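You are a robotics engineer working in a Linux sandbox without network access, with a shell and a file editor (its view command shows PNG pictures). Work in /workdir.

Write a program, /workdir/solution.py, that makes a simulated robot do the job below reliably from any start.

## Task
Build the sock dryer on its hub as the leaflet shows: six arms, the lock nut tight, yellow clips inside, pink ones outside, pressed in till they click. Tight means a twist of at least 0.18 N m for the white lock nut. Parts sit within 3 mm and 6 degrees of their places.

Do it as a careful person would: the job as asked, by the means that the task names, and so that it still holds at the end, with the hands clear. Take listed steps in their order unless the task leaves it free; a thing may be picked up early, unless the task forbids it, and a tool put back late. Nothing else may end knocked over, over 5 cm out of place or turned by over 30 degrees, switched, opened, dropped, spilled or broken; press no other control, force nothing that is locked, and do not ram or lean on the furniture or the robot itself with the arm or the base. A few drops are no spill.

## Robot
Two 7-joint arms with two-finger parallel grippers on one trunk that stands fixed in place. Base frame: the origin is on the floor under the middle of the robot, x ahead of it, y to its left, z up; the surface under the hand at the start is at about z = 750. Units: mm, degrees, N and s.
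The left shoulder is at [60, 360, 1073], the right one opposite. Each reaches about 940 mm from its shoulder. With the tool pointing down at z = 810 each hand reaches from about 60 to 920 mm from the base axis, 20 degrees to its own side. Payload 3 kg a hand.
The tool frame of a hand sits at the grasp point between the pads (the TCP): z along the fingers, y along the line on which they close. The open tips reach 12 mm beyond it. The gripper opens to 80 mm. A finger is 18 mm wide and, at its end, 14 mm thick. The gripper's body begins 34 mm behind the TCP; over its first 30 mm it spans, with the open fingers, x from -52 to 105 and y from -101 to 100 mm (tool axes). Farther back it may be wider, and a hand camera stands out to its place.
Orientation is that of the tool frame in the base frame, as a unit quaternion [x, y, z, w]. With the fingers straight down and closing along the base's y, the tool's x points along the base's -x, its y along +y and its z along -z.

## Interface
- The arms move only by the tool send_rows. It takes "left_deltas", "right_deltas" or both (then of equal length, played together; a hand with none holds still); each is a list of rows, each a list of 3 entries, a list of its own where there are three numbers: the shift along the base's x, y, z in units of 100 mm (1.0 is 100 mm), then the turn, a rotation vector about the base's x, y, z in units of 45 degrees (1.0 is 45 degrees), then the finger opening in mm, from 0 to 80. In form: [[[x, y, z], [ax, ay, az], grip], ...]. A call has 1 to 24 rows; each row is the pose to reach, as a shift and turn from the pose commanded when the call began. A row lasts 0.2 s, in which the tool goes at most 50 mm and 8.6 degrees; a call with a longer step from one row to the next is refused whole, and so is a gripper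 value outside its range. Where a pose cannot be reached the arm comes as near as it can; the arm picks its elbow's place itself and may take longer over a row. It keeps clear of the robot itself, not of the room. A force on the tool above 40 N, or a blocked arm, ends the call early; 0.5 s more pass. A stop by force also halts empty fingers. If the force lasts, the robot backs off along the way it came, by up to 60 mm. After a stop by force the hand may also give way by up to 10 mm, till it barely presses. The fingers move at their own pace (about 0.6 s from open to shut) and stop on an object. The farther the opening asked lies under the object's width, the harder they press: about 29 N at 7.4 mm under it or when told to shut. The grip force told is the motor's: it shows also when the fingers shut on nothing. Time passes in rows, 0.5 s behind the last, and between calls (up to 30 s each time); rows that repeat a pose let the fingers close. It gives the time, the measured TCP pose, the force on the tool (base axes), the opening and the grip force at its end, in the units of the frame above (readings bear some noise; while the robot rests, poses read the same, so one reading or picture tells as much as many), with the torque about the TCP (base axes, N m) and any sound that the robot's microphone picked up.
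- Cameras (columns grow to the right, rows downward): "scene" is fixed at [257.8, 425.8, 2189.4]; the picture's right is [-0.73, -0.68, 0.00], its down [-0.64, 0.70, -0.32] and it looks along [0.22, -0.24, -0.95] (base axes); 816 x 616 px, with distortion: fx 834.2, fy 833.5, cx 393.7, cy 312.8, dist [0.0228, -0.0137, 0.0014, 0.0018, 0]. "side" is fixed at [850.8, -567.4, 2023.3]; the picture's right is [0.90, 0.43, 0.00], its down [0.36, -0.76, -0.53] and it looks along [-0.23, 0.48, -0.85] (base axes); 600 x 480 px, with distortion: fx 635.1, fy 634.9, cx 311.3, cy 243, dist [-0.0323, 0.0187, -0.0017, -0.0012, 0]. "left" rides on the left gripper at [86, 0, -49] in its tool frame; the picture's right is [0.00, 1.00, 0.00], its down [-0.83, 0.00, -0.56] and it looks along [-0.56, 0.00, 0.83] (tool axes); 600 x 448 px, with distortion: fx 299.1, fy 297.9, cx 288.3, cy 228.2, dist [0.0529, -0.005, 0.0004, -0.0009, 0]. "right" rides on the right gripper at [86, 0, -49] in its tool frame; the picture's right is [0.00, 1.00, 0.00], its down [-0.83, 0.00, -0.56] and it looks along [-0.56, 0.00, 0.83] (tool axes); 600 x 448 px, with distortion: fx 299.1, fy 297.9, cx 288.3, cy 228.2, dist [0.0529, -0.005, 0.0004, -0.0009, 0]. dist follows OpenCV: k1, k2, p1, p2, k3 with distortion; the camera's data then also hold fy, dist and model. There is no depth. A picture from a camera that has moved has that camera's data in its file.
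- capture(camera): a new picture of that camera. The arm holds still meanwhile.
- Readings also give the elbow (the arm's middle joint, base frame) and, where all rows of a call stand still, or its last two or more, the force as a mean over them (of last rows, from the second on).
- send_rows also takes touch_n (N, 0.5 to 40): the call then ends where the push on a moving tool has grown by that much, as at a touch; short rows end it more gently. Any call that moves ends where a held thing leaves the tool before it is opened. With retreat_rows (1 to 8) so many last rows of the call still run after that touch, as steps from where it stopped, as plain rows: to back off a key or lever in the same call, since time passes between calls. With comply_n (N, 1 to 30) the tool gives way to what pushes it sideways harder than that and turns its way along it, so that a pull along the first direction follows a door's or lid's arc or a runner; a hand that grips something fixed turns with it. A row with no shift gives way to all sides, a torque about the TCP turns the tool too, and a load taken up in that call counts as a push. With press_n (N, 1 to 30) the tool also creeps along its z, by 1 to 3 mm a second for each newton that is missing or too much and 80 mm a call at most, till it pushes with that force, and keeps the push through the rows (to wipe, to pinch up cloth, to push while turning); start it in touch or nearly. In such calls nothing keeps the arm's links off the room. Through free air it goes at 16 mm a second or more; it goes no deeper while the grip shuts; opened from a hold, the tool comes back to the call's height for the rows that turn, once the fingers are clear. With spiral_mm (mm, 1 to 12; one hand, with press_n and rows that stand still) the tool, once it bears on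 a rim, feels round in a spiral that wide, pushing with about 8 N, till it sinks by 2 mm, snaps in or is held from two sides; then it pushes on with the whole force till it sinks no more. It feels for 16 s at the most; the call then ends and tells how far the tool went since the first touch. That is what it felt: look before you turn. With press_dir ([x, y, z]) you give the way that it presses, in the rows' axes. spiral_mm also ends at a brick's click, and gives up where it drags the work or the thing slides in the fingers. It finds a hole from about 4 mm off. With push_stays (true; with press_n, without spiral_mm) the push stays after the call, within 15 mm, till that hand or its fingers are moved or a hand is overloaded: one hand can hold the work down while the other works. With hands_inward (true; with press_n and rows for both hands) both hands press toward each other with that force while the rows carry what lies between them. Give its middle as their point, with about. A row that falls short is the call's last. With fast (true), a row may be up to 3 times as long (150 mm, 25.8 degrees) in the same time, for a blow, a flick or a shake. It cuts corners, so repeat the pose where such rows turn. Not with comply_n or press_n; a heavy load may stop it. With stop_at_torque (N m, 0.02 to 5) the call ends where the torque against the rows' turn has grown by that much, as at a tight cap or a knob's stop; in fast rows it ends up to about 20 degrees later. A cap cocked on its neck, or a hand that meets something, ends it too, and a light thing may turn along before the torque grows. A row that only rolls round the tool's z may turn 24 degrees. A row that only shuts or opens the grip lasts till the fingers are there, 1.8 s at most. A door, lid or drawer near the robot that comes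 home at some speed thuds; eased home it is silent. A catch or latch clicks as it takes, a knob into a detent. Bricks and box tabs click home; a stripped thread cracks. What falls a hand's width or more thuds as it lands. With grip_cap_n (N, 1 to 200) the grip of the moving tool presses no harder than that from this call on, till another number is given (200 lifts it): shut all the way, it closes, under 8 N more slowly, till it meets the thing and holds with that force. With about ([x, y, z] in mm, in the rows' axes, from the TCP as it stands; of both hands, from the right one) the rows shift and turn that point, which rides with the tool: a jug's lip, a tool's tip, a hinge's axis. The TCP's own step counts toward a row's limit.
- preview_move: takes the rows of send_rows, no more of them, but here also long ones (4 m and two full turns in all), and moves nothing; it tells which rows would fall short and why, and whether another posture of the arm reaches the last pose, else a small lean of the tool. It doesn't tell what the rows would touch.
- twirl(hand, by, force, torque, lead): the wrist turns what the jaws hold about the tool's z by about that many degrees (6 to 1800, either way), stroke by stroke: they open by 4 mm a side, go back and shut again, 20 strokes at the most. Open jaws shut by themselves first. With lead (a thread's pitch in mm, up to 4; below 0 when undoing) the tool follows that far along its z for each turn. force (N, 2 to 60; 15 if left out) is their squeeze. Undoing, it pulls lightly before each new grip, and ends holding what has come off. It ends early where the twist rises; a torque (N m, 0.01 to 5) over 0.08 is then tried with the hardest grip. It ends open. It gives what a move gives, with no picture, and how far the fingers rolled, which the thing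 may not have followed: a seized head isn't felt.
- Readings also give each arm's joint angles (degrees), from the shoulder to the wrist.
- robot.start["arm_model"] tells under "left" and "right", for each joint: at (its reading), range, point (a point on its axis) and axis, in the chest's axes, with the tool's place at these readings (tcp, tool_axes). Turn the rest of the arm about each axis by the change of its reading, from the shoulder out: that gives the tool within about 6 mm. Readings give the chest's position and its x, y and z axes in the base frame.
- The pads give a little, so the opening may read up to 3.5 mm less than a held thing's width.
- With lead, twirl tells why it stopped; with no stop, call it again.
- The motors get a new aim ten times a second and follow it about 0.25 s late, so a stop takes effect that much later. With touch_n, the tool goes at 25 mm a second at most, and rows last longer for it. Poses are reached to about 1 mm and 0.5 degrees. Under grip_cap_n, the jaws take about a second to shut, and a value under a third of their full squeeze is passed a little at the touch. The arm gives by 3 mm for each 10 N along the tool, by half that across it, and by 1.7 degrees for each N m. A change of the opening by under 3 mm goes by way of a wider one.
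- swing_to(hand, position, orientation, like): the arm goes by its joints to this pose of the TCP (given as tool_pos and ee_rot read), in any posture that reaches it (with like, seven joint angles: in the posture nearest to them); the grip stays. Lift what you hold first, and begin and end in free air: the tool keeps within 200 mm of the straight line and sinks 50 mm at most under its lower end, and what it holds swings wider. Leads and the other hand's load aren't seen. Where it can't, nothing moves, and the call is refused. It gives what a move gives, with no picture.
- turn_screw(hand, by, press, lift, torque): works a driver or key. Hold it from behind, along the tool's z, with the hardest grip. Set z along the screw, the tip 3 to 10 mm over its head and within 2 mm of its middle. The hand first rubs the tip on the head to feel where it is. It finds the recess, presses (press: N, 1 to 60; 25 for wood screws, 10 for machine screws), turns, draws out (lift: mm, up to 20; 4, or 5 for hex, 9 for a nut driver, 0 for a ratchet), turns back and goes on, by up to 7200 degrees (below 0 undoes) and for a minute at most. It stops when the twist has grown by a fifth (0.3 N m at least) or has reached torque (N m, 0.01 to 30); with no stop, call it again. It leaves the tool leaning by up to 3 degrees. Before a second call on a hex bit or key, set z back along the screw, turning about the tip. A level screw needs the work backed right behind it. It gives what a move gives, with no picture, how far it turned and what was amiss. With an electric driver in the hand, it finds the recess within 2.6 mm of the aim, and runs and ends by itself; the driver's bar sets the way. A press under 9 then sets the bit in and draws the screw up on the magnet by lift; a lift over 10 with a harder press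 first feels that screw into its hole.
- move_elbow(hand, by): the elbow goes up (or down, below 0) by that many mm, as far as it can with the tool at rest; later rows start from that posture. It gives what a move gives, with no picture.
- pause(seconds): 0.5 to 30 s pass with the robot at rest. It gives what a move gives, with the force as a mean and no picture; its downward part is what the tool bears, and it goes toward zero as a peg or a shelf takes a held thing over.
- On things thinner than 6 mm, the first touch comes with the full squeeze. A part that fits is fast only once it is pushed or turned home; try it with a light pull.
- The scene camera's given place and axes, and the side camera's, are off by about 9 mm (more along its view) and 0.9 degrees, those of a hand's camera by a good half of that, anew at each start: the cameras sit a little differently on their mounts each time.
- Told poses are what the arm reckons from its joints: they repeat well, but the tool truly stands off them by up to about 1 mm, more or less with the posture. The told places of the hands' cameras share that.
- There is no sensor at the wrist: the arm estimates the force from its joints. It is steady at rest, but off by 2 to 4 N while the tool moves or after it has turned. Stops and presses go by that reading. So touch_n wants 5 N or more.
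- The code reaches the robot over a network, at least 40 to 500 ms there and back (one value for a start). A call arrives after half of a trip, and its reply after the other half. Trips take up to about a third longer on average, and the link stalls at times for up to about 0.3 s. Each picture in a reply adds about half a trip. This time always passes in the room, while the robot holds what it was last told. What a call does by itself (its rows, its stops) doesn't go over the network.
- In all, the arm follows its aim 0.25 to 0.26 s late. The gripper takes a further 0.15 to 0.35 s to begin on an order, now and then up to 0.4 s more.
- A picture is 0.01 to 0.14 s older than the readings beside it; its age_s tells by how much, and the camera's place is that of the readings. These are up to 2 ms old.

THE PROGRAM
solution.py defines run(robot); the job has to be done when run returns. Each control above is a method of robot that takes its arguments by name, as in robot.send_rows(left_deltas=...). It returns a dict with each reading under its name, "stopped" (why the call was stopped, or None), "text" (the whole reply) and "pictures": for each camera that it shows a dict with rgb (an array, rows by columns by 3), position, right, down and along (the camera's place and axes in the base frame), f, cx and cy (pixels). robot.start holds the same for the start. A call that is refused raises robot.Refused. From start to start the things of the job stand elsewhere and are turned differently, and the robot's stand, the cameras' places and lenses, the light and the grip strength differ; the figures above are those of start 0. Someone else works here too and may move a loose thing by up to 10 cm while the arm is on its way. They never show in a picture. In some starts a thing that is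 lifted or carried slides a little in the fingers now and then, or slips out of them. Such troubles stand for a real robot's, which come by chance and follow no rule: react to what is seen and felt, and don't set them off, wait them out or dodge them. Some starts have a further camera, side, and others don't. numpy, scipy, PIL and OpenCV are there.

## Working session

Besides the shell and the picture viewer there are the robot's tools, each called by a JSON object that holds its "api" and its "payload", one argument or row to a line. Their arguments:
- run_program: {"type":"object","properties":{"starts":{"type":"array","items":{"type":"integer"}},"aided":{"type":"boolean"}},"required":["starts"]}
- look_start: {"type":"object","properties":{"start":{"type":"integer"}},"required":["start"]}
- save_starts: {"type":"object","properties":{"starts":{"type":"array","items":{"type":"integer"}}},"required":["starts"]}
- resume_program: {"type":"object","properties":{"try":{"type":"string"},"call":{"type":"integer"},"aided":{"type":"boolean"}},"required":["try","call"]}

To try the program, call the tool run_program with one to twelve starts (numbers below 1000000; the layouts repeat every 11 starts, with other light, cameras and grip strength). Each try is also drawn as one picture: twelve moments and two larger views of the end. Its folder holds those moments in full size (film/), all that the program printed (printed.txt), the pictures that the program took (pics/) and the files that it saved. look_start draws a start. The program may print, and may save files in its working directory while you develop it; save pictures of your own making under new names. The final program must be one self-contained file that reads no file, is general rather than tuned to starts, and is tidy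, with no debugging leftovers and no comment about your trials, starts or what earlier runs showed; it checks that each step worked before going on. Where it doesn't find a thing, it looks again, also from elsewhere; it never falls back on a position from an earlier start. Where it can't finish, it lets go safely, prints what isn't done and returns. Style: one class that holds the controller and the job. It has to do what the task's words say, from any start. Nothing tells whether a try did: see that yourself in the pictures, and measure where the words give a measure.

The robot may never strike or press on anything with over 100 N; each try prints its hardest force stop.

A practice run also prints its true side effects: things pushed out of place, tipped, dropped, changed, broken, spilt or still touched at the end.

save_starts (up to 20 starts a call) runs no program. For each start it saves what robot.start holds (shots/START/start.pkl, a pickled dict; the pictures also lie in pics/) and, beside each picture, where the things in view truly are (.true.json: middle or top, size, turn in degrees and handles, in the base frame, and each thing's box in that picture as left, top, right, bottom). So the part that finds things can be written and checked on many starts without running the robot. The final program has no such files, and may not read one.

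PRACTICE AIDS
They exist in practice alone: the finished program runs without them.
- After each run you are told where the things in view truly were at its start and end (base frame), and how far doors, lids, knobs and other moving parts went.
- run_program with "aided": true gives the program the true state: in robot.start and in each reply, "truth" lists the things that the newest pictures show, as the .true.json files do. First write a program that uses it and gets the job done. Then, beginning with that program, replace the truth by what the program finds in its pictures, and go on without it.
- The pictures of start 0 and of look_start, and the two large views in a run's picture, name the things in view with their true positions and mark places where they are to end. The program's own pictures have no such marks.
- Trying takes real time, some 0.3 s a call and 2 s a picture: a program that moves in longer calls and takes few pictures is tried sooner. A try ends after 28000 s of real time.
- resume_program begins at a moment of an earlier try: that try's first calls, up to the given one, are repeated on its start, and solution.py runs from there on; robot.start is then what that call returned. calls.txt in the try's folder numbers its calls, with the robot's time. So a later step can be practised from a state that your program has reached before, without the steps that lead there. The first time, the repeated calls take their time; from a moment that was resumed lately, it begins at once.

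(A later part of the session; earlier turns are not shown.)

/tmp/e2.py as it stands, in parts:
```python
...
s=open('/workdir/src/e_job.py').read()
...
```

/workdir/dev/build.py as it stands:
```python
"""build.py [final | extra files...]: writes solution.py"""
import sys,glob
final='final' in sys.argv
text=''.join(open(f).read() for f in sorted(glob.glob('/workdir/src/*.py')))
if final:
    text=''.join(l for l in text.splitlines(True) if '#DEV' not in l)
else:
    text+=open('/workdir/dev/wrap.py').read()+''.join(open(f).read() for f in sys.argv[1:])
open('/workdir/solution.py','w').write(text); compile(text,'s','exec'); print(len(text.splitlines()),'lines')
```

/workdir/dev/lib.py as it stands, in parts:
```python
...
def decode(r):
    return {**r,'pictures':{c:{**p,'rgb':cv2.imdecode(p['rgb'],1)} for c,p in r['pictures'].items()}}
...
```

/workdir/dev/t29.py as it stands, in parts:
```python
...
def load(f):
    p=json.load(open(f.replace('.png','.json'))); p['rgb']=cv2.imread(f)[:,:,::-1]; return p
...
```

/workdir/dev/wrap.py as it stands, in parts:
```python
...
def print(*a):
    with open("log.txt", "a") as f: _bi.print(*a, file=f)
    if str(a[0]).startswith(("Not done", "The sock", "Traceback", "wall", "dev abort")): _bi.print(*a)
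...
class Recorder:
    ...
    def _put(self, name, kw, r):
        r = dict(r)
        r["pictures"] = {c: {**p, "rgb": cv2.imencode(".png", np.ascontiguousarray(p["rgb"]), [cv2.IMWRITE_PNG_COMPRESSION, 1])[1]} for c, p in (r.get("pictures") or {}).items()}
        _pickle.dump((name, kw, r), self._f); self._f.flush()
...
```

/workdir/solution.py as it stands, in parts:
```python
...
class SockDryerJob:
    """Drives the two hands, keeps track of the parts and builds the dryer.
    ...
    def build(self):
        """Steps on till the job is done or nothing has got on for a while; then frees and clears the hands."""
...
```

```bash
cd /workdir && cat dev/calls.py dev/show.py; python3 - <<'E'
import glob,json,numpy as np
np.set_printoptions(suppress=True,precision=0)
for p in sorted(glob.glob('runs/048_start126/pics/*.json'))[:52]:
    j=json.load(open(p)); print(p.split('/')[-1], np.array(j['position']), np.round(j['along'],2).tolist())
print(j.keys())
E
```

```text
exec(open('/workdir/dev/lib.py').read())
R=records(sys.argv[1])
for i in range(int(sys.argv[2]),int(sys.argv[3])+1):
    n,k,r=R[i]
    if n=='capture': continue
    h=k.get('hand') or ('left' if 'left_deltas' in k else 'right'); d=k.get(h+'_deltas')
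    if 'refused' in r: print(i,n,r); continue
    print(i,n[:6],h[0],'t%.1f'%r['time_s'],*((len(d),(np.array(d[-1][0])*100).round(),(np.array(d[-1][1])*45).round(),round(d[-1][2])) if d else ()),'->',np.array(r[h+'_tool_pos']).round(1),'F',r[h+'_ft_force'],'o',r[h+'_opening'],'J',np.array(r[h+'_joint angles']).round().astype(int),r.get('heard',''))
"""show.py cols scale RUN:CALL ... -> v/a.png"""
exec(open('/workdir/dev/lib.py').read())
ims=[]; cache={}
for a in sys.argv[3:]:
    run,i=a.split(':'); R=cache.setdefault(run,None) or records('runs/'+run); cache[run]=R
    p=list(decode(R[int(i)][2])['pictures'].values())[0]['rgb']; ims.append(label(cv2.resize(p[:,:,::-1],(600,448)),a))
mont(ims,int(sys.argv[1]),'v/a.png',float(sys.argv[2]))
000_left.json [ 322.   41. 1132.] [0.56, -0.0, -0.83]
000_right.json [ 346. -290. 1114.] [0.56, 0.0, -0.83]
000_scene.json [ 402.   40. 1862.] [0.1, -0.16, -0.98]
000_side.json [ 268. -737. 1981.] [0.23, 0.47, -0.85]
003_left.json [ 468.  -48. 1118.] [0.53, -0.19, -0.83]
007_left.json [658.  62. 940.] [-0.19, -0.83, -0.52]
009_left.json [ 672. -150. 1019.] [-0.26, 0.26, -0.93]
012_left.json [528. -44. 999.] [0.49, -0.28, -0.83]
014_left.json [ 555. -117. 1019.] [0.35, 0.1, -0.93]
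017_left.json [ 354.   76. 1030.] [0.49, 0.29, -0.83]
019_left.json [ 594.  138. 1031.] [0.56, -0.0, -0.83]
025_right.json [ 670.  -49. 1019.] [-0.26, -0.25, -0.93]
028_right.json [ 743. -212.  939.] [-0.63, 0.58, -0.52]
030_right.json [ 526. -155.  999.] [0.49, 0.28, -0.83]
033_right.json [ 550.  -81. 1019.] [0.35, -0.1, -0.93]
036_right.json [ 355. -276. 1031.] [0.49, -0.28, -0.83]
039_right.json [ 595. -337. 1030.] [0.56, 0.0, -0.83]
042_right.json [ 277. -270. 1071.] [0.29, 0.17, -0.94]
044_right.json [ 337. -353. 1031.] [0.56, 0.0, -0.83]
048_left.json [679. 106. 853.] [0.56, -0.0, -0.83]
054_left.json [494. -24. 995.] [0.48, -0.29, -0.83]
056_left.json [493. -24. 910.] [0.49, -0.31, -0.81]
061_left.json [494. -24. 926.] [0.49, -0.31, -0.82]
064_left.json [508. 270. 835.] [-0.21, -0.69, -0.69]
069_left.json [649. -85. 977.] [-0.64, -0.34, -0.69]
071_left.json [649. -85. 894.] [-0.63, -0.35, -0.69]
076_left.json [649. -85. 909.] [-0.64, -0.35, -0.69]
080_left.json [458. 244. 871.] [0.38, 0.03, -0.93]
085_left.json [ 608. -106. 1011.] [0.34, 0.18, -0.92]
087_left.json [ 609. -107.  931.] [0.32, 0.18, -0.93]
092_left.json [ 609. -106.  946.] [0.32, 0.18, -0.93]
094_left.json [477. 318. 853.] [0.55, -0.08, -0.83]
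099_left.json [598. -88. 995.] [0.48, -0.3, -0.82]
101_left.json [597. -88. 911.] [0.48, -0.29, -0.83]
106_left.json [598. -88. 926.] [0.48, -0.29, -0.83]
109_left.json [530. 249. 853.] [0.11, -0.55, -0.83]
113_left.json [621. -77. 996.] [-0.02, -0.56, -0.83]
116_left.json [620. -77. 911.] [-0.02, -0.56, -0.83]
120_left.json [620. -77. 928.] [-0.02, -0.55, -0.84]
123_left.json [774. 300. 853.] [0.04, -0.56, -0.83]
127_left.json [624.  46. 995.] [-0.02, -0.57, -0.82]
130_left.json [623.  46. 912.] [-0.02, -0.57, -0.82]
134_left.json [623.  47. 927.] [-0.02, -0.56, -0.83]
136_left.json [ 654.  -39. 1124.] [-0.12, -0.21, -0.97]
139_left.json [808. 134. 798.] [-0.18, -0.91, -0.37]
143_left.json [729.  90. 891.] [-0.46, -0.8, -0.38]
145_left.json [730.  90. 858.] [-0.46, -0.8, -0.37]
151_left.json [636.  78. 934.] [0.28, -0.49, -0.82]
156_left.json [578. -26. 960.] [0.27, -0.49, -0.83]
158_left.json [577. -26. 942.] [0.26, -0.48, -0.84]
162_left.json [ 660. -178.  920.] [-0.27, 0.51, -0.82]
166_left.json [ 660. -175.  915.] [-0.27, 0.49, -0.83]
dict_keys(['position', 'right', 'down', 'along', 'f', 'cx', 'cy', 'fy', 'dist', 'model', 'age_s'])
```

```bash
cd /workdir && python3 - <<'E'
import glob,json,numpy as np
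np.set_printoptions(suppress=True,precision=0)
calls=[l.split() for l in open('runs/048_start126/calls.txt')]
caps=[c for c in calls if c[3]=='capture']
P=sorted(glob.glob('runs/048_start126/pics/*.json'))[4:]
print(len(caps),len(P))
for c,p in list(zip(caps,P))[38:]:
    j=json.load(open(p)); print(c[0],c[1],p.split('/')[-1][:-5], np.array(j['position']), np.round(j['along'],2).tolist())
E
python3 dev/calls.py runs/047_start113 131 142; sed -n '/\[120 /,/\[145 /p' runs/047_start113/log.txt | cut -c1-170
```

```text
107 107
107 224.9 134_left [623.  47. 927.] [-0.02, -0.56, -0.83]
109 227.8 136_left [ 654.  -39. 1124.] [-0.12, -0.21, -0.97]
111 237.0 139_left [808. 134. 798.] [-0.18, -0.91, -0.37]
115 246.0 143_left [729.  90. 891.] [-0.46, -0.8, -0.38]
117 248.7 145_left [730.  90. 858.] [-0.46, -0.8, -0.37]
122 259.5 151_left [636.  78. 934.] [0.28, -0.49, -0.82]
126 267.3 156_left [578. -26. 960.] [0.27, -0.49, -0.83]
128 269.1 158_left [577. -26. 942.] [0.26, -0.48, -0.84]
131 316.5 162_left [ 660. -178.  920.] [-0.27, 0.51, -0.82]
134 371.5 166_left [ 660. -175.  915.] [-0.27, 0.49, -0.83]
137 426.8 170_left [ 660. -177.  910.] [-0.27, 0.49, -0.83]
140 453.6 174_left [562. -38. 909.] [0.37, -0.42, -0.83]
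143 459.1 177_left [ 654.  -39. 1124.] [-0.12, -0.21, -0.97]
149 474.7 183_left [ 557. -137. 1124.] [0.21, 0.13, -0.97]
156 491.9 191_left [ 681.  -65. 1124.] [-0.22, -0.12, -0.97]
162 504.0 197_left [ 681.  -66. 1124.] [-0.21, -0.12, -0.97]
168 516.1 204_left [ 681.  -65. 1124.] [-0.21, -0.12, -0.97]
171 528.4 207_right [ 382. -280.  900.] [0.57, -0.03, -0.82]
175 537.3 212_right [618. -99. 975.] [0.49, -0.29, -0.83]
177 539.0 214_right [ 620. -100.  956.] [0.47, -0.28, -0.84]
181 545.4 218_right [618. -99. 974.] [0.49, -0.28, -0.83]
183 549.0 220_right [ 448. -276.  912.] [0.38, -0.01, -0.92]
187 557.6 224_right [482. -19. 988.] [0.33, -0.19, -0.92]
189 559.1 226_right [482. -18. 969.] [0.34, -0.2, -0.92]
193 565.5 230_right [480. -19. 988.] [0.35, -0.19, -0.92]
195 569.5 233_right [ 392. -338.  896.] [0.56, 0.06, -0.83]
199 578.5 237_right [ 618. -100.  970.] [0.49, 0.27, -0.83]
201 580.2 239_right [ 619. -100.  950.] [0.49, 0.28, -0.83]
205 587.0 243_right [ 619. -101.  970.] [0.49, 0.28, -0.83]
207 591.1 245_right [ 403. -400.  896.] [0.54, 0.17, -0.83]
211 600.7 250_right [ 620. -101.  969.] [0.01, 0.57, -0.82]
213 602.3 252_right [ 619. -100.  952.] [0.0, 0.56, -0.83]
217 608.8 256_right [ 620. -100.  969.] [-0.0, 0.56, -0.83]
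219 613.7 258_right [ 438. -335.  896.] [0.55, 0.09, -0.83]
223 621.8 262_right [ 469. -181.  970.] [0.5, 0.27, -0.82]
225 623.4 264_right [ 474. -182.  958.] [0.43, 0.25, -0.86]
227 625.2 266_right [ 470. -183.  950.] [0.5, 0.28, -0.82]
231 632.3 271_right [ 470. -184.  969.] [0.49, 0.28, -0.83]
233 635.7 273_right [ 449. -396.  895.] [0.53, 0.19, -0.83]
237 644.9 277_right [ 617. -269.  970.] [0.01, 0.57, -0.82]
239 646.6 279_right [ 621. -272.  950.] [-0.0, 0.57, -0.82]
243 653.5 283_right [ 620. -271.  968.] [-0.0, 0.57, -0.82]
245 656.3 285_right [ 656. -162. 1124.] [-0.13, 0.22, -0.97]
247 662.7 288_right [ 672. -378.  895.] [-0.12, 0.55, -0.83]
251 672.2 292_right [ 780. -105.  970.] [-0.28, 0.49, -0.83]
253 674.0 294_right [ 785. -109.  948.] [-0.3, 0.51, -0.8]
257 680.3 298_right [ 785. -110.  967.] [-0.31, 0.52, -0.8]
259 685.8 300_right [ 619. -399.  895.] [-0.07, 0.56, -0.83]
263 694.2 304_right [ 694. -242.  969.] [0.29, 0.49, -0.82]
265 696.1 306_right [ 695. -243.  950.] [0.28, 0.49, -0.83]
269 702.9 311_right [ 695. -244.  968.] [0.28, 0.5, -0.82]
271 706.8 313_right [ 598. -435.  878.] [0.6, 0.4, -0.69]
275 715.8 317_right [ 620. -331.  952.] [-0.0, 0.72, -0.69]
277 717.6 319_right [ 620. -330.  933.] [-0.0, 0.72, -0.69]
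281 723.9 323_right [ 620. -332.  951.] [-0.0, 0.73, -0.69]
283 728.2 325_right [ 698. -418.  895.] [-0.2, 0.53, -0.82]
289 743.0 332_right [ 643. -277.  918.] [0.13, -0.36, -0.92]
293 753.0 336_right [546.  36. 994.] [0.38, 0.01, -0.93]
295 754.8 338_right [547.  38. 973.] [0.38, 0.0, -0.93]
299 761.0 342_right [546.  37. 994.] [0.38, 0.01, -0.92]
301 765.6 344_right [ 568. -442.  896.] [0.48, 0.29, -0.83]
305 774.1 348_right [ 425. -209.  970.] [0.49, 0.28, -0.83]
307 775.9 350_right [ 426. -209.  950.] [0.49, 0.28, -0.83]
311 781.8 355_right [ 426. -209.  969.] [0.49, 0.28, -0.82]
313 785.3 357_right [ 542. -383.  895.] [0.54, 0.18, -0.82]
317 794.8 361_right [426.  11. 971.] [0.48, -0.28, -0.83]
319 796.4 363_right [425.  12. 950.] [0.49, -0.28, -0.82]
323 803.1 367_right [424.  12. 969.] [0.5, -0.28, -0.82]
325 805.8 369_right [ 559.  -64. 1124.] [0.21, -0.12, -0.97]
131 send_r r t481.0 6 [ -6.  -3. 152.] [-11.  17.  -5.] 80 -> [ 663.6 -104.3 1048.8] F [9.1, -5.2, -6.6] o 80.0 J [18 36  9 68 -7 96 -4] 
133 send_r r t487.2 10 [-157. -145. -202.] [ 17. -12.  47.] 23 -> [ 506.8 -249.   846.8] F [11.3, -6.3, -9.3] o 23.5 J [  2  11  11 145  -5  25 -59] 
135 send_r r t492.2 9 [  1.   0. -40.] [ 0. -0. -1.] 0 -> [ 507.9 -249.1  807.8] F [0.2, 0.5, -0.8] o 12.1 J [  3  17  10 144  -8  19 -57] 
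136 send_r r t493.7 1 [0. 0. 0.] [-0.  0.  0.] 23 -> [ 507.9 -249.1  807.7] F [-0.3, 0.3, -1.6] o 23.2 J [  3  17  10 144  -8  19 -57] 
137 send_r r t495.4 4 [-1.  0. 39.] [-0. -0.  0.] 23 -> [ 507.3 -248.6  847. ] F [-0.3, 1.3, -0.9] o 23.2 J [  2  11  12 145  -5  24 -59] 
138 send_r r t499.3 5 [46.  0. -0.] [-0. -0.  2.] 23 -> [ 553.4 -248.   847.1] F [-0.4, 1.6, -0.2] o 23.2 J [  1  16  11 136  -7  28 -61] 
140 send_r r t503.9 9 [  0.  -0. -40.] [0. 0. 1.] 0 -> [ 554.  -248.   806.8] F [-0.3, -1.5, 0.5] o 12.5 J [  2  22   9 135  -9  23 -60] 
141 send_r r t505.6 4 [ 0. -0. 40.] [-0. -0. -0.] 0 -> [ 553.1 -248.5  846.8] F [-0.4, -2.0, 0.4] o 12.5 J [  1  16  11 136  -7  28 -62] 
142 send_r r t508.6 10 [191. 107.  74.] [ -0.  -0. -18.] 0 -> [ 743.8 -140.8  920.7] F [-0.5, -2.0, 0.4] o 12.5 J [ 10  39  10  84  -7  57 -41] 
[120 338s]   nut [-0.56 -1.15 25.12 -0.61  0.4  -0.  ] score 0.71
    [122] twirl:  | fingers rolled: 720.0 | strokes: 5
[122 393s]   twirl [ 669.66 -101.    866.66] 53.8 [ 0.8 -0.8 -0.9] [ 35.8  35.3 -14.3 100.4  11.3  46.2 107.6] 
[123 393s]   nut [-0.84 -1.05 20.02 -0.7   0.26  0.  ] score 0.71
    [125] twirl:  | fingers rolled: 720.0 | strokes: 5
[125 448s]   twirl [ 669.76 -101.    862.06] 54.0 [-0.1  0.9  0.3] [ 35.9  35.8 -14.2 100.5  10.9  45.5 108. ] 
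[126 448s]   nut [-0.53 -1.14 15.91 -0.38  0.21  0.  ] score 0.66
    [128] twirl: the twist at the wrist rose to the torque asked for | fingers rolled: 89.0 | strokes: 3
[128 476s]   twirl [ 669.66 -101.    860.96] 53.3 [ 8.7 -3.9 -9.5] [ 14.4  34.9   9.5 101.7  -7.6  43.3  -7.3] 
[129 476s]   nut [ 0.1  -0.19 15.4  -0.03 -0.16  0.  ] score 0.63
[132 481s]   hub [-0.02 -0.41  1.24] score 0.79 view 0.22
[132 481s]   yaw 1.13
[132 481s]   seen arm [-0.56  0.3  -0.    0.25] score 0.76 view 0.86 col 0.97
[132 481s]   seen arm [-0.23  1.06 -0.    0.83] score 0.7 view 0.83 col 0.94
[132 481s]   seen arm [-0.14 -0.49 -0.   -0.75] score 0.65 view 0.87 col 0.91
[132 481s]   seen arm [ 0.28 -0.01 -0.   -0.01] score 0.86 view 0.9 col 0.98
[132 481s]   seen arm [-0.13 -0.03 -0.    0.2 ] score 0.69 view 0.85 col 0.93
[132 481s]   seen arm [-0.16  0.5  -0.    1.06] score 0.7 view 0.84 col 0.93
[132 481s]   world [2.8  4.33 1.76 3.1  3.04 3.93] own [ 0.52  1.82 -1.17 -0.02  0.15  1.46]
[132 481s] PICK yellow clip right [ 507. -250.  766.    0.    0.  -13.] site (0, 0, 38) [1. 0. 0.] lean 0 twist 0 cost 28
[134 487s]   hover [-0.4  -0.15 -0.   -0.   -0.    0.61] d 131.05 known True
    [135] send_rows: stopped in row 9 (right hand): the force on the tool changed by as much as was asked | 
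Planning anew: the fingers met something on their way in.
[137 495s] PICK yellow clip right [ 553. -249.  766.    0.    0.  -11.] site (0, 0, 38) [1. 0. 0.] lean 0 twist 0 cost 28
[139 499s]   hover [-0.15 -0.24 -0.   -0.   -0.   -0.73] d 131.03 known True
[140 504s]   grip 12.5 24.0 [-0.3 -1.5  0.5] [-0.32 -0.5   0.14  0.09  0.07 -0.16]
[141 506s]   to seat [ 744. -142.] cost 29
[143 509s]   load [-0.48  0.19  0.43  0.11  0.9  -0.31] score 0.52 merit 0.51 0.51
[143 509s]   seen arm [-0.18  0.93 -0.    1.17] score 0.84 view 0.89 col 0.95
[145 511s]   load [ 0.09  0.06  0.12  0.05 -0.21 -0.25] score 0.54 merit 0.53 0.53
```

```bash
cd /workdir && sed -n '136,150p;283,293p' runs/048_start126/calls.txt | tr '\n' ';'; echo; grep -H -B3 -A2 -E "above|40 N|overload" runs/042_start9{4,6}/log.txt | cut -c1-220; python3 - <<'E'
import cv2,numpy as np
ims=[cv2.imread('/workdir/runs/048_start126/pics/%s.png'%n) for n in ('325_right','332_right','336_right')]
cv2.imwrite('/workdir/v/a.png',np.hstack(ims))
E
```

```text
136 426.6 s twirl;137 426.8 s capture;138 428.0 s send_rows;139 453.4 s twirl;140 453.6 s capture;141 455.2 s send_rows;142 458.9 s send_rows;143 459.1 s capture;144 466.0 s send_rows;145 469.4 s send_rows;146 470.7 s send_rows;147 472.2 s send_rows;148 474.4 s send_rows;149 474.7 s capture;150 481.4 s send_rows;283 728.2 s capture;284 731.8 s send_rows;285 733.2 s send_rows;286 734.7 s send_rows;287 741.0 s send_rows;288 742.7 s send_rows;289 743.0 s capture;290 746.6 s send_rows;291 748.2 s send_rows;292 752.8 s send_rows;293 753.0 s capture;
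runs/042_start94/log.txt-[89 222s]   load [-0.05 -0.01  0.05 -0.08  0.02  0.05] score 0.71 merit 0.71 0.71
runs/042_start94/log.txt-[89 222s]   hub [ 0.03 -0.26  0.28] score 0.66 view 0.65
runs/042_start94/log.txt-[90 226s]   insert [ 0.98 -0.67 -0.13] F [-0.1 -2.2  1.3] 
runs/042_start94/log.txt:    [91] send_rows: stopped in row 2 (left hand): the force on the tool passed its limit at 40 N (the readings are from after the stop) | 
runs/042_start94/log.txt-[93 229s]   seen arm [ 0.37 -1.23  0.   -0.99] score 0.83 view 1.0 col 0.95
runs/042_start94/log.txt-[93 229s] PICK arm left [582. 310. 750.   0.   0. -20.] site (-24, 0, 11.7) [0. 1. 0.] lean 0 twist 0 cost 0
--
runs/042_start96/log.txt-[85 199s]   hover [-0.94 -0.61 -0.   -0.    0.   -0.03] d 108.25 known True
runs/042_start96/log.txt-[86 203s]   grip 13.2 38.1 [-1.4  0.7  1.2] [ 0.03  0.23 -0.39 -0.08 -0.08 -0.23]
runs/042_start96/log.txt-[87 205s]   to seat [ 719. -185.] cost 11
runs/042_start96/log.txt:    [88] send_rows: stopped in row 11 (right hand): the force on the tool passed its limit at 40 N (the readings are from after the stop) | 
runs/042_start96/log.txt:Planning anew: the right hand did not get through: stopped in row 11 (right hand): the force on the tool passed its limit at 40 N (the readings are from after the stop); the commanded pose is now
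runs/042_start96/log.txt-[89 211s]   to seat [794. -59.] cost 20
runs/042_start96/log.txt-    [90] send_rows: stopped in row 9 (right hand): the held thing left the tool | heard: thud
```

View /workdir/v/a.png

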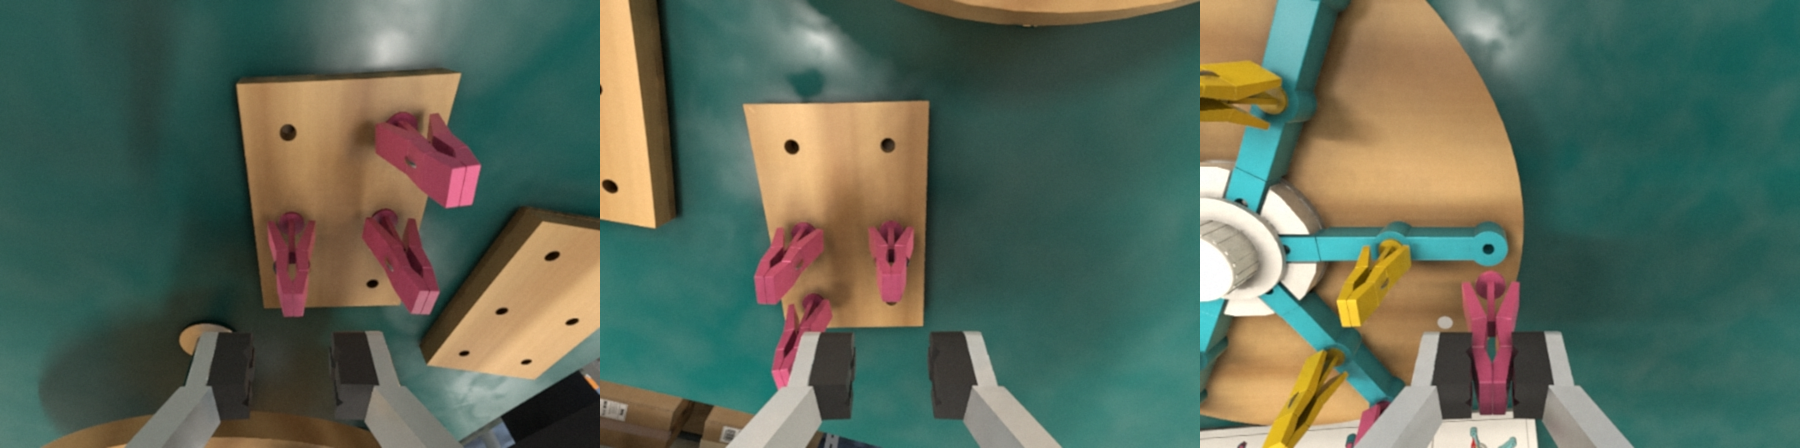

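```bash
cd /workdir && python3 dev/build.py
```

```text
2193 lines
```

{"api": "resume_program", "payload": {
  "try": "048_start126",
  "call": 0
}}

```text
refused: call: 1 to 326 in that try
```

{"api": "save_starts", "payload": {
  "starts": [126]
}}

```text
shots/126: start.pkl, pics/000_scene.true.json, pics/000_right.true.json, pics/000_left.true.json, pics/000_side.true.json
```

```bash
cd /workdir && sed -n '60,80p' dev/wrap.py; cat dev/mkstate.py
```

```text
_run = globals().get("run")
def run(robot):
    t = _time.time()
    try: _run(Recorder(robot))
    except _Abort as e: print(e)
    except Exception: print(_tb.format_exc())
    print("wall", round(_time.time() - t), "cpu", round(_time.process_time()))
"""mkstate.py RUN CALL: writes dev/x_go.py, which goes on from that checkpoint"""
import sys
S={int(l.split()[0]):l.split()[1] for l in open(sys.argv[1]+'/states.txt')}
open('/workdir/dev/x_go.py','w').write('''
def _run(robot):
    job = _load(%r, robot); job.reading = {**job.reading, **robot.start}
    job.build()
'''%S[int(sys.argv[2])])
```

```bash
cd /workdir && cat > dev/mkfirst.py <<'E'
"""mkfirst.py START: writes dev/x_go.py for a resume at call 1 that replays the whole job"""
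import sys,pickle,zlib,base64
s=pickle.load(open('/workdir/shots/%s/start.pkl'%sys.argv[1],'rb')); s.pop('truth',None)
open('/workdir/dev/x_go.py','w').write('''
def _run(robot):
    first = robot.start
    robot.start = _pickle.loads(_zlib.decompress(_b64.b64decode(%r)))
    def once(**kw):
        del robot.send_rows; robot.count += 1; robot._put("send_rows", kw, first); return first
    robot.send_rows = once
    SockDryerJob(robot).build()
'''%base64.b64encode(zlib.compress(pickle.dumps(s))).decode())
E
python3 dev/mkfirst.py 126 && python3 dev/build.py dev/x_go.py && ls -la solution.py
```

```text
2201 lines
-rw-r--r-- 1 agent agent 3983354 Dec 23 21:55 solution.py
```

{"api": "resume_program", "payload": {
  "try": "048_start126",
  "call": 1
}}

```text
start 126: the program ran to its end; ended at 873 s after 332 calls; force stops 0; side effects: none; picture: runs/050_start126/film.png
truly, at the start (base frame, mm): teal dryer arm middle [552.0, 142.0, 758.0], turned -78.0 degrees; teal dryer arm middle [586.0, 303.0, 758.0], turned -8.0 degrees; teal dryer arm middle [547.0, 252.0, 758.0], turned 5.0 degrees; teal dryer arm middle [472.0, 150.0, 758.0], turned -107.0 degrees; teal dryer arm middle [747.0, 119.0, 758.0], turned 150.0 degrees; teal dryer arm middle [779.0, 239.0, 758.0], turned 94.0 degrees; yellow swivel clip middle [469.0, -286.0, 788.0], turned -5.0 degrees; yellow swivel clip middle [477.0, -331.0, 788.0], turned 6.0 degrees; yellow swivel clip middle [485.0, -375.0, 788.0], turned 17.0 degrees; yellow swivel clip middle [515.0, -278.0, 788.0], turned -2.0 degrees; yellow swivel clip middle [522.0, -323.0, 788.0], turned 9.0 degrees; yellow swivel clip middle [530.0, -367.0, 788.0], turned 20.0 degrees; pink swivel clip middle [608.0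, -315.0, 788.0], turned 7.0 degrees; pink swivel clip middle [625.0, -356.0, 788.0], turned 18.0 degrees; pink swivel clip middle [642.0, -398.0, 788.0], turned 29.0 degrees; pink swivel clip middle [650.0, -297.0, 788.0], turned 10.0 degrees
truly, at the end (base frame, mm): teal dryer arm middle [620.0, -185.0, 836.0], turned -90.0 degrees; teal dryer arm middle [693.0, -142.0, 836.0], turned -30.0 degrees; teal dryer arm middle [693.0, -58.0, 836.0], turned 30.0 degrees; teal dryer arm middle [547.0, -142.0, 836.0], turned -150.0 degrees; teal dryer arm middle [548.0, -58.0, 836.0], turned 149.0 degrees; teal dryer arm middle [621.0, -16.0, 836.0], turned 90.0 degrees; yellow swivel clip middle [693.0, -142.0, 867.0], turned -30.0 degrees; yellow swivel clip middle [694.0, -57.0, 867.0], turned 30.0 degrees; yellow swivel clip middle [621.0, -15.0, 867.0], turned 90.0 degrees; yellow swivel clip middle [547.0, -57.0, 867.0], turned -30.0 degrees; yellow swivel clip middle [546.0, -143.0, 867.0], turned 30.0 degrees; yellow swivel clip middle [620.0, -185.0, 867.0], turned 90.0 degrees; pink swivel clip middle [621.0, 37.0, 867.0], turned 89.0 degrees; pink swivel clip middle [501.0, -169.0, 867.0], turned 30.0 degrees; pink swivel clip middle [620.0, -237.0, 867.0], turned 90.0 degrees; pink swivel clip middle [739.0, -31.0, 867.0], turned 31.0 degrees
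The sock dryer is built.
wall 1369 cpu 86
```

```bash
cd /workdir && python3 - <<'E'
calls=[l.split() for l in open('runs/048_start126/calls.txt')]
t=0;out=''
for c in calls:
    d=float(c[1])-t;t=float(c[1])
    out+=('\n[%s] '%c[0] if c[3]=='capture' else '%.1f%s '%(d,'' if c[3]=='send_rows' else c[3][0]))
print(out.replace('\n',''))
E
cat > solution.py <<'E'
def run(robot):
    print(robot.start["text"])
E
```

```text
2.7 2.1 [3] 5.5 [5] 4.0 [7] 6.0 [9] 4.6 [11] 3.1 [13] 3.6 [15] 4.5 5.6 1.7 [19] 4.0 [21] 4.6 [23] 4.4 [25] 3.3 [27] 5.5 [29] 5.4 [31] 2.7 [33] 5.0 4.7 [36] 3.7 1.7 3.5 [40] 2.1 [42] 3.7 1.8 1.5 [46] 5.1 [48] 3.7 1.8 3.7 [52] 2.8 [54] 3.6 1.5 1.5 [58] 6.6 1.5 [61] 3.8 1.7 3.9 [65] 1.9 [67] 3.5 1.5 1.5 [71] 3.6 [73] 3.6 1.7 4.5 [77] 2.0 [79] 3.4 1.5 1.3 [83] 4.2 [85] 3.7 1.7 3.8 [89] 2.2 [91] 3.5 1.8 1.3 [95] 4.3 [97] 3.8 1.7 3.5 [101] 2.1 [103] 3.4 1.8 1.3 [107] 2.7 [109] 8.9 [111] 4.1 1.7 3.0 [115] 2.5 [117] 3.7 1.5 1.5 3.9 [122] 4.1 1.5 1.9 [126] 1.6 [128] 3.8 43.4t [131] 1.3 53.4t [134] 1.1 54.0t [137] 1.2 25.4t [140] 1.6 3.7 [143] 6.9 3.4 1.3 1.5 2.2 [149] 6.7 1.7 3.6 1.3 1.5 2.2 [156] 3.3 3.6 1.3 1.5 2.2 [162] 3.5 3.4 1.3 1.5 2.2 [168] 7.9 4.1 [171] 4.0 1.5 3.2 [175] 1.4 [177] 3.2 1.5 1.5 [181] 3.4 [183] 4.0 1.5 2.9 [187] 1.3 [189] 3.1 1.6 1.5 [193] 3.8 [195] 4.0 1.5 3.3 [199] 1.5 [201] 3.2 2.0 1.4 [205] 3.9 [207] 3.7 1.5 4.2 [211] 1.4 [213] 3.2 1.5 1.5 [217] 4.6 [219] 3.5 1.6 2.7 [223] 1.4 [225] 1.6 [227] 3.6 1.8 1.5 [231] 3.2 [233] 3.8 1.5 3.7 [237] 1.5 [239] 3.2 2.0 1.5 [243] 2.6 [245] 6.2 [247] 4.0 1.5 3.8 [251] 1.5 [253] 3.3 1.5 1.3 [257] 5.3 [259] 3.8 1.5 2.9 [263] 1.6 [265] 3.5 1.8 1.3 [269] 3.7 [271] 3.7 1.5 3.5 [275] 1.5 [277] 3.1 1.5 1.5 [281] 4.1 [283] 3.6 1.4 1.5 6.3 1.7 [289] 3.6 1.6 4.6 [293] 1.5 [295] 3.2 1.3 1.5 [299] 4.4 [301] 3.6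 1.6 3.1 [305] 1.6 [307] 3.1 1.3 1.3 [311] 3.3 [313] 3.6 1.5 4.2 [317] 1.3 [319] 3.3 1.7 1.5 [323] 2.4 [325] 4.4 
```

{"api": "resume_program", "payload": {
  "try": "048_start126",
  "call": 284
}}

```text
start 126: the program ran to its end; ended at 732 s after 0 calls; force stops 1, the hardest at 40 N; side effects: dryer pink4 is still touched; picture: runs/051_start126/film.png
truly, at the start (base frame, mm): teal dryer arm middle [552.0, 142.0, 758.0], turned -78.0 degrees; teal dryer arm middle [586.0, 303.0, 758.0], turned -8.0 degrees; teal dryer arm middle [547.0, 252.0, 758.0], turned 5.0 degrees; teal dryer arm middle [472.0, 150.0, 758.0], turned -107.0 degrees; teal dryer arm middle [747.0, 119.0, 758.0], turned 150.0 degrees; teal dryer arm middle [779.0, 239.0, 758.0], turned 94.0 degrees; yellow swivel clip middle [469.0, -286.0, 788.0], turned -5.0 degrees; yellow swivel clip middle [477.0, -331.0, 788.0], turned 6.0 degrees; yellow swivel clip middle [485.0, -375.0, 788.0], turned 17.0 degrees; yellow swivel clip middle [515.0, -278.0, 788.0], turned -2.0 degrees; yellow swivel clip middle [522.0, -323.0, 788.0], turned 9.0 degrees; yellow swivel clip middle [530.0, -367.0, 788.0], turned 20.0 degrees; pink swivel clip middle [608.0, -315.0, 788.0], turned 7.0 degrees; pink swivel clip middle [625.0, -356.0, 788.0], turned 18.0 degrees; pink swivel clip middle [642.0, -398.0, 788.0], turned 29.0 degrees; pink swivel clip middle [650.0, -297.0, 788.0], turned 10.0 degrees
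truly, at the end (base frame, mm): teal dryer arm middle [620.0, -185.0, 836.0], turned -90.0 degrees; teal dryer arm middle [693.0, -143.0, 836.0], turned -30.0 degrees; teal dryer arm middle [693.0, -59.0, 836.0], turned 30.0 degrees; teal dryer arm middle [547.0, -141.0, 836.0], turned -151.0 degrees; teal dryer arm middle [547.0, -58.0, 836.0], turned 150.0 degrees; teal dryer arm middle [620.0, -16.0, 836.0], turned 90.0 degrees; yellow swivel clip middle [693.0, -143.0, 867.0], turned -31.0 degrees; yellow swivel clip middle [694.0, -59.0, 867.0], turned 30.0 degrees; yellow swivel clip middle [620.0, -15.0, 867.0], turned 91.0 degrees; yellow swivel clip middle [546.0, -58.0, 867.0], turned -29.0 degrees; yellow swivel clip middle [546.0, -142.0, 867.0], turned 29.0 degrees; yellow swivel clip middle [620.0, -185.0, 867.0], turned 90.0 degrees; pink swivel clip middle [738.0, -170.0, 867.0], turned -30.0 degrees; pink swivel clip middle [624.0, -357.0, 788.0], turned 19.0 degrees; pink swivel clip middle [641.0, -398.0, 788.0], turned 30.0 degrees; pink swivel clip middle [739.0, -33.0, 867.0], turned 30.0 degrees
time_s: 731.8
left_tool_pos: [269.8, 459.8, 1229.2]
left_ee_rot: [0.003, 1.0, 0.0, 0.0]
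left_ft_force: [-8.3, -1.4, -3.1]
left_mean force: [-8.44, -1.52, -3.17]
left_wrist_torque: [-0.37, -1.04, -0.33]
left_opening: 79.8
left_finger_force: 0.1
left_joint angles: [-5.6, -60.0, -10.2, 141.4, -9.0, 98.2, -12.3]
left_elbow: [-173.9, 352.1, 1300.9]
right_tool_pos: [666.7, -338.6, 808.2]
right_ee_rot: [0.829, -0.56, 0.001, 0.002]
right_ft_force: [-0.2, -0.5, -0.6]
right_mean force: [0.51, 0.38, 0.46]
right_wrist_torque: [-0.14, 0.01, 0.08]
right_opening: 12.0
right_finger_force: 30.4
right_joint angles: [0.9, 33.1, 1.1, 114.1, -1.5, 33.0, -108.8]
right_elbow: [300.9, -354.2, 1293.1]
right joints allow a turn about the tool's z of: [260.0, -130.0]
chest position: [0.0, 0.1, 1072.9]
chest axes: [[1.0, 0.0, 0.0], [0.0, 1.0, 0.0], [0.0, 0.0, 1.0]]
stops so far: 1, the hardest at 40 N
stopped in row 9 (right hand): the force on the tool passed its limit at 40 N (the readings are from after the stop); the commanded pose is now the measured one
```

```bash
cd /workdir && python3 dev/build.py
```

```text
2193 lines
```

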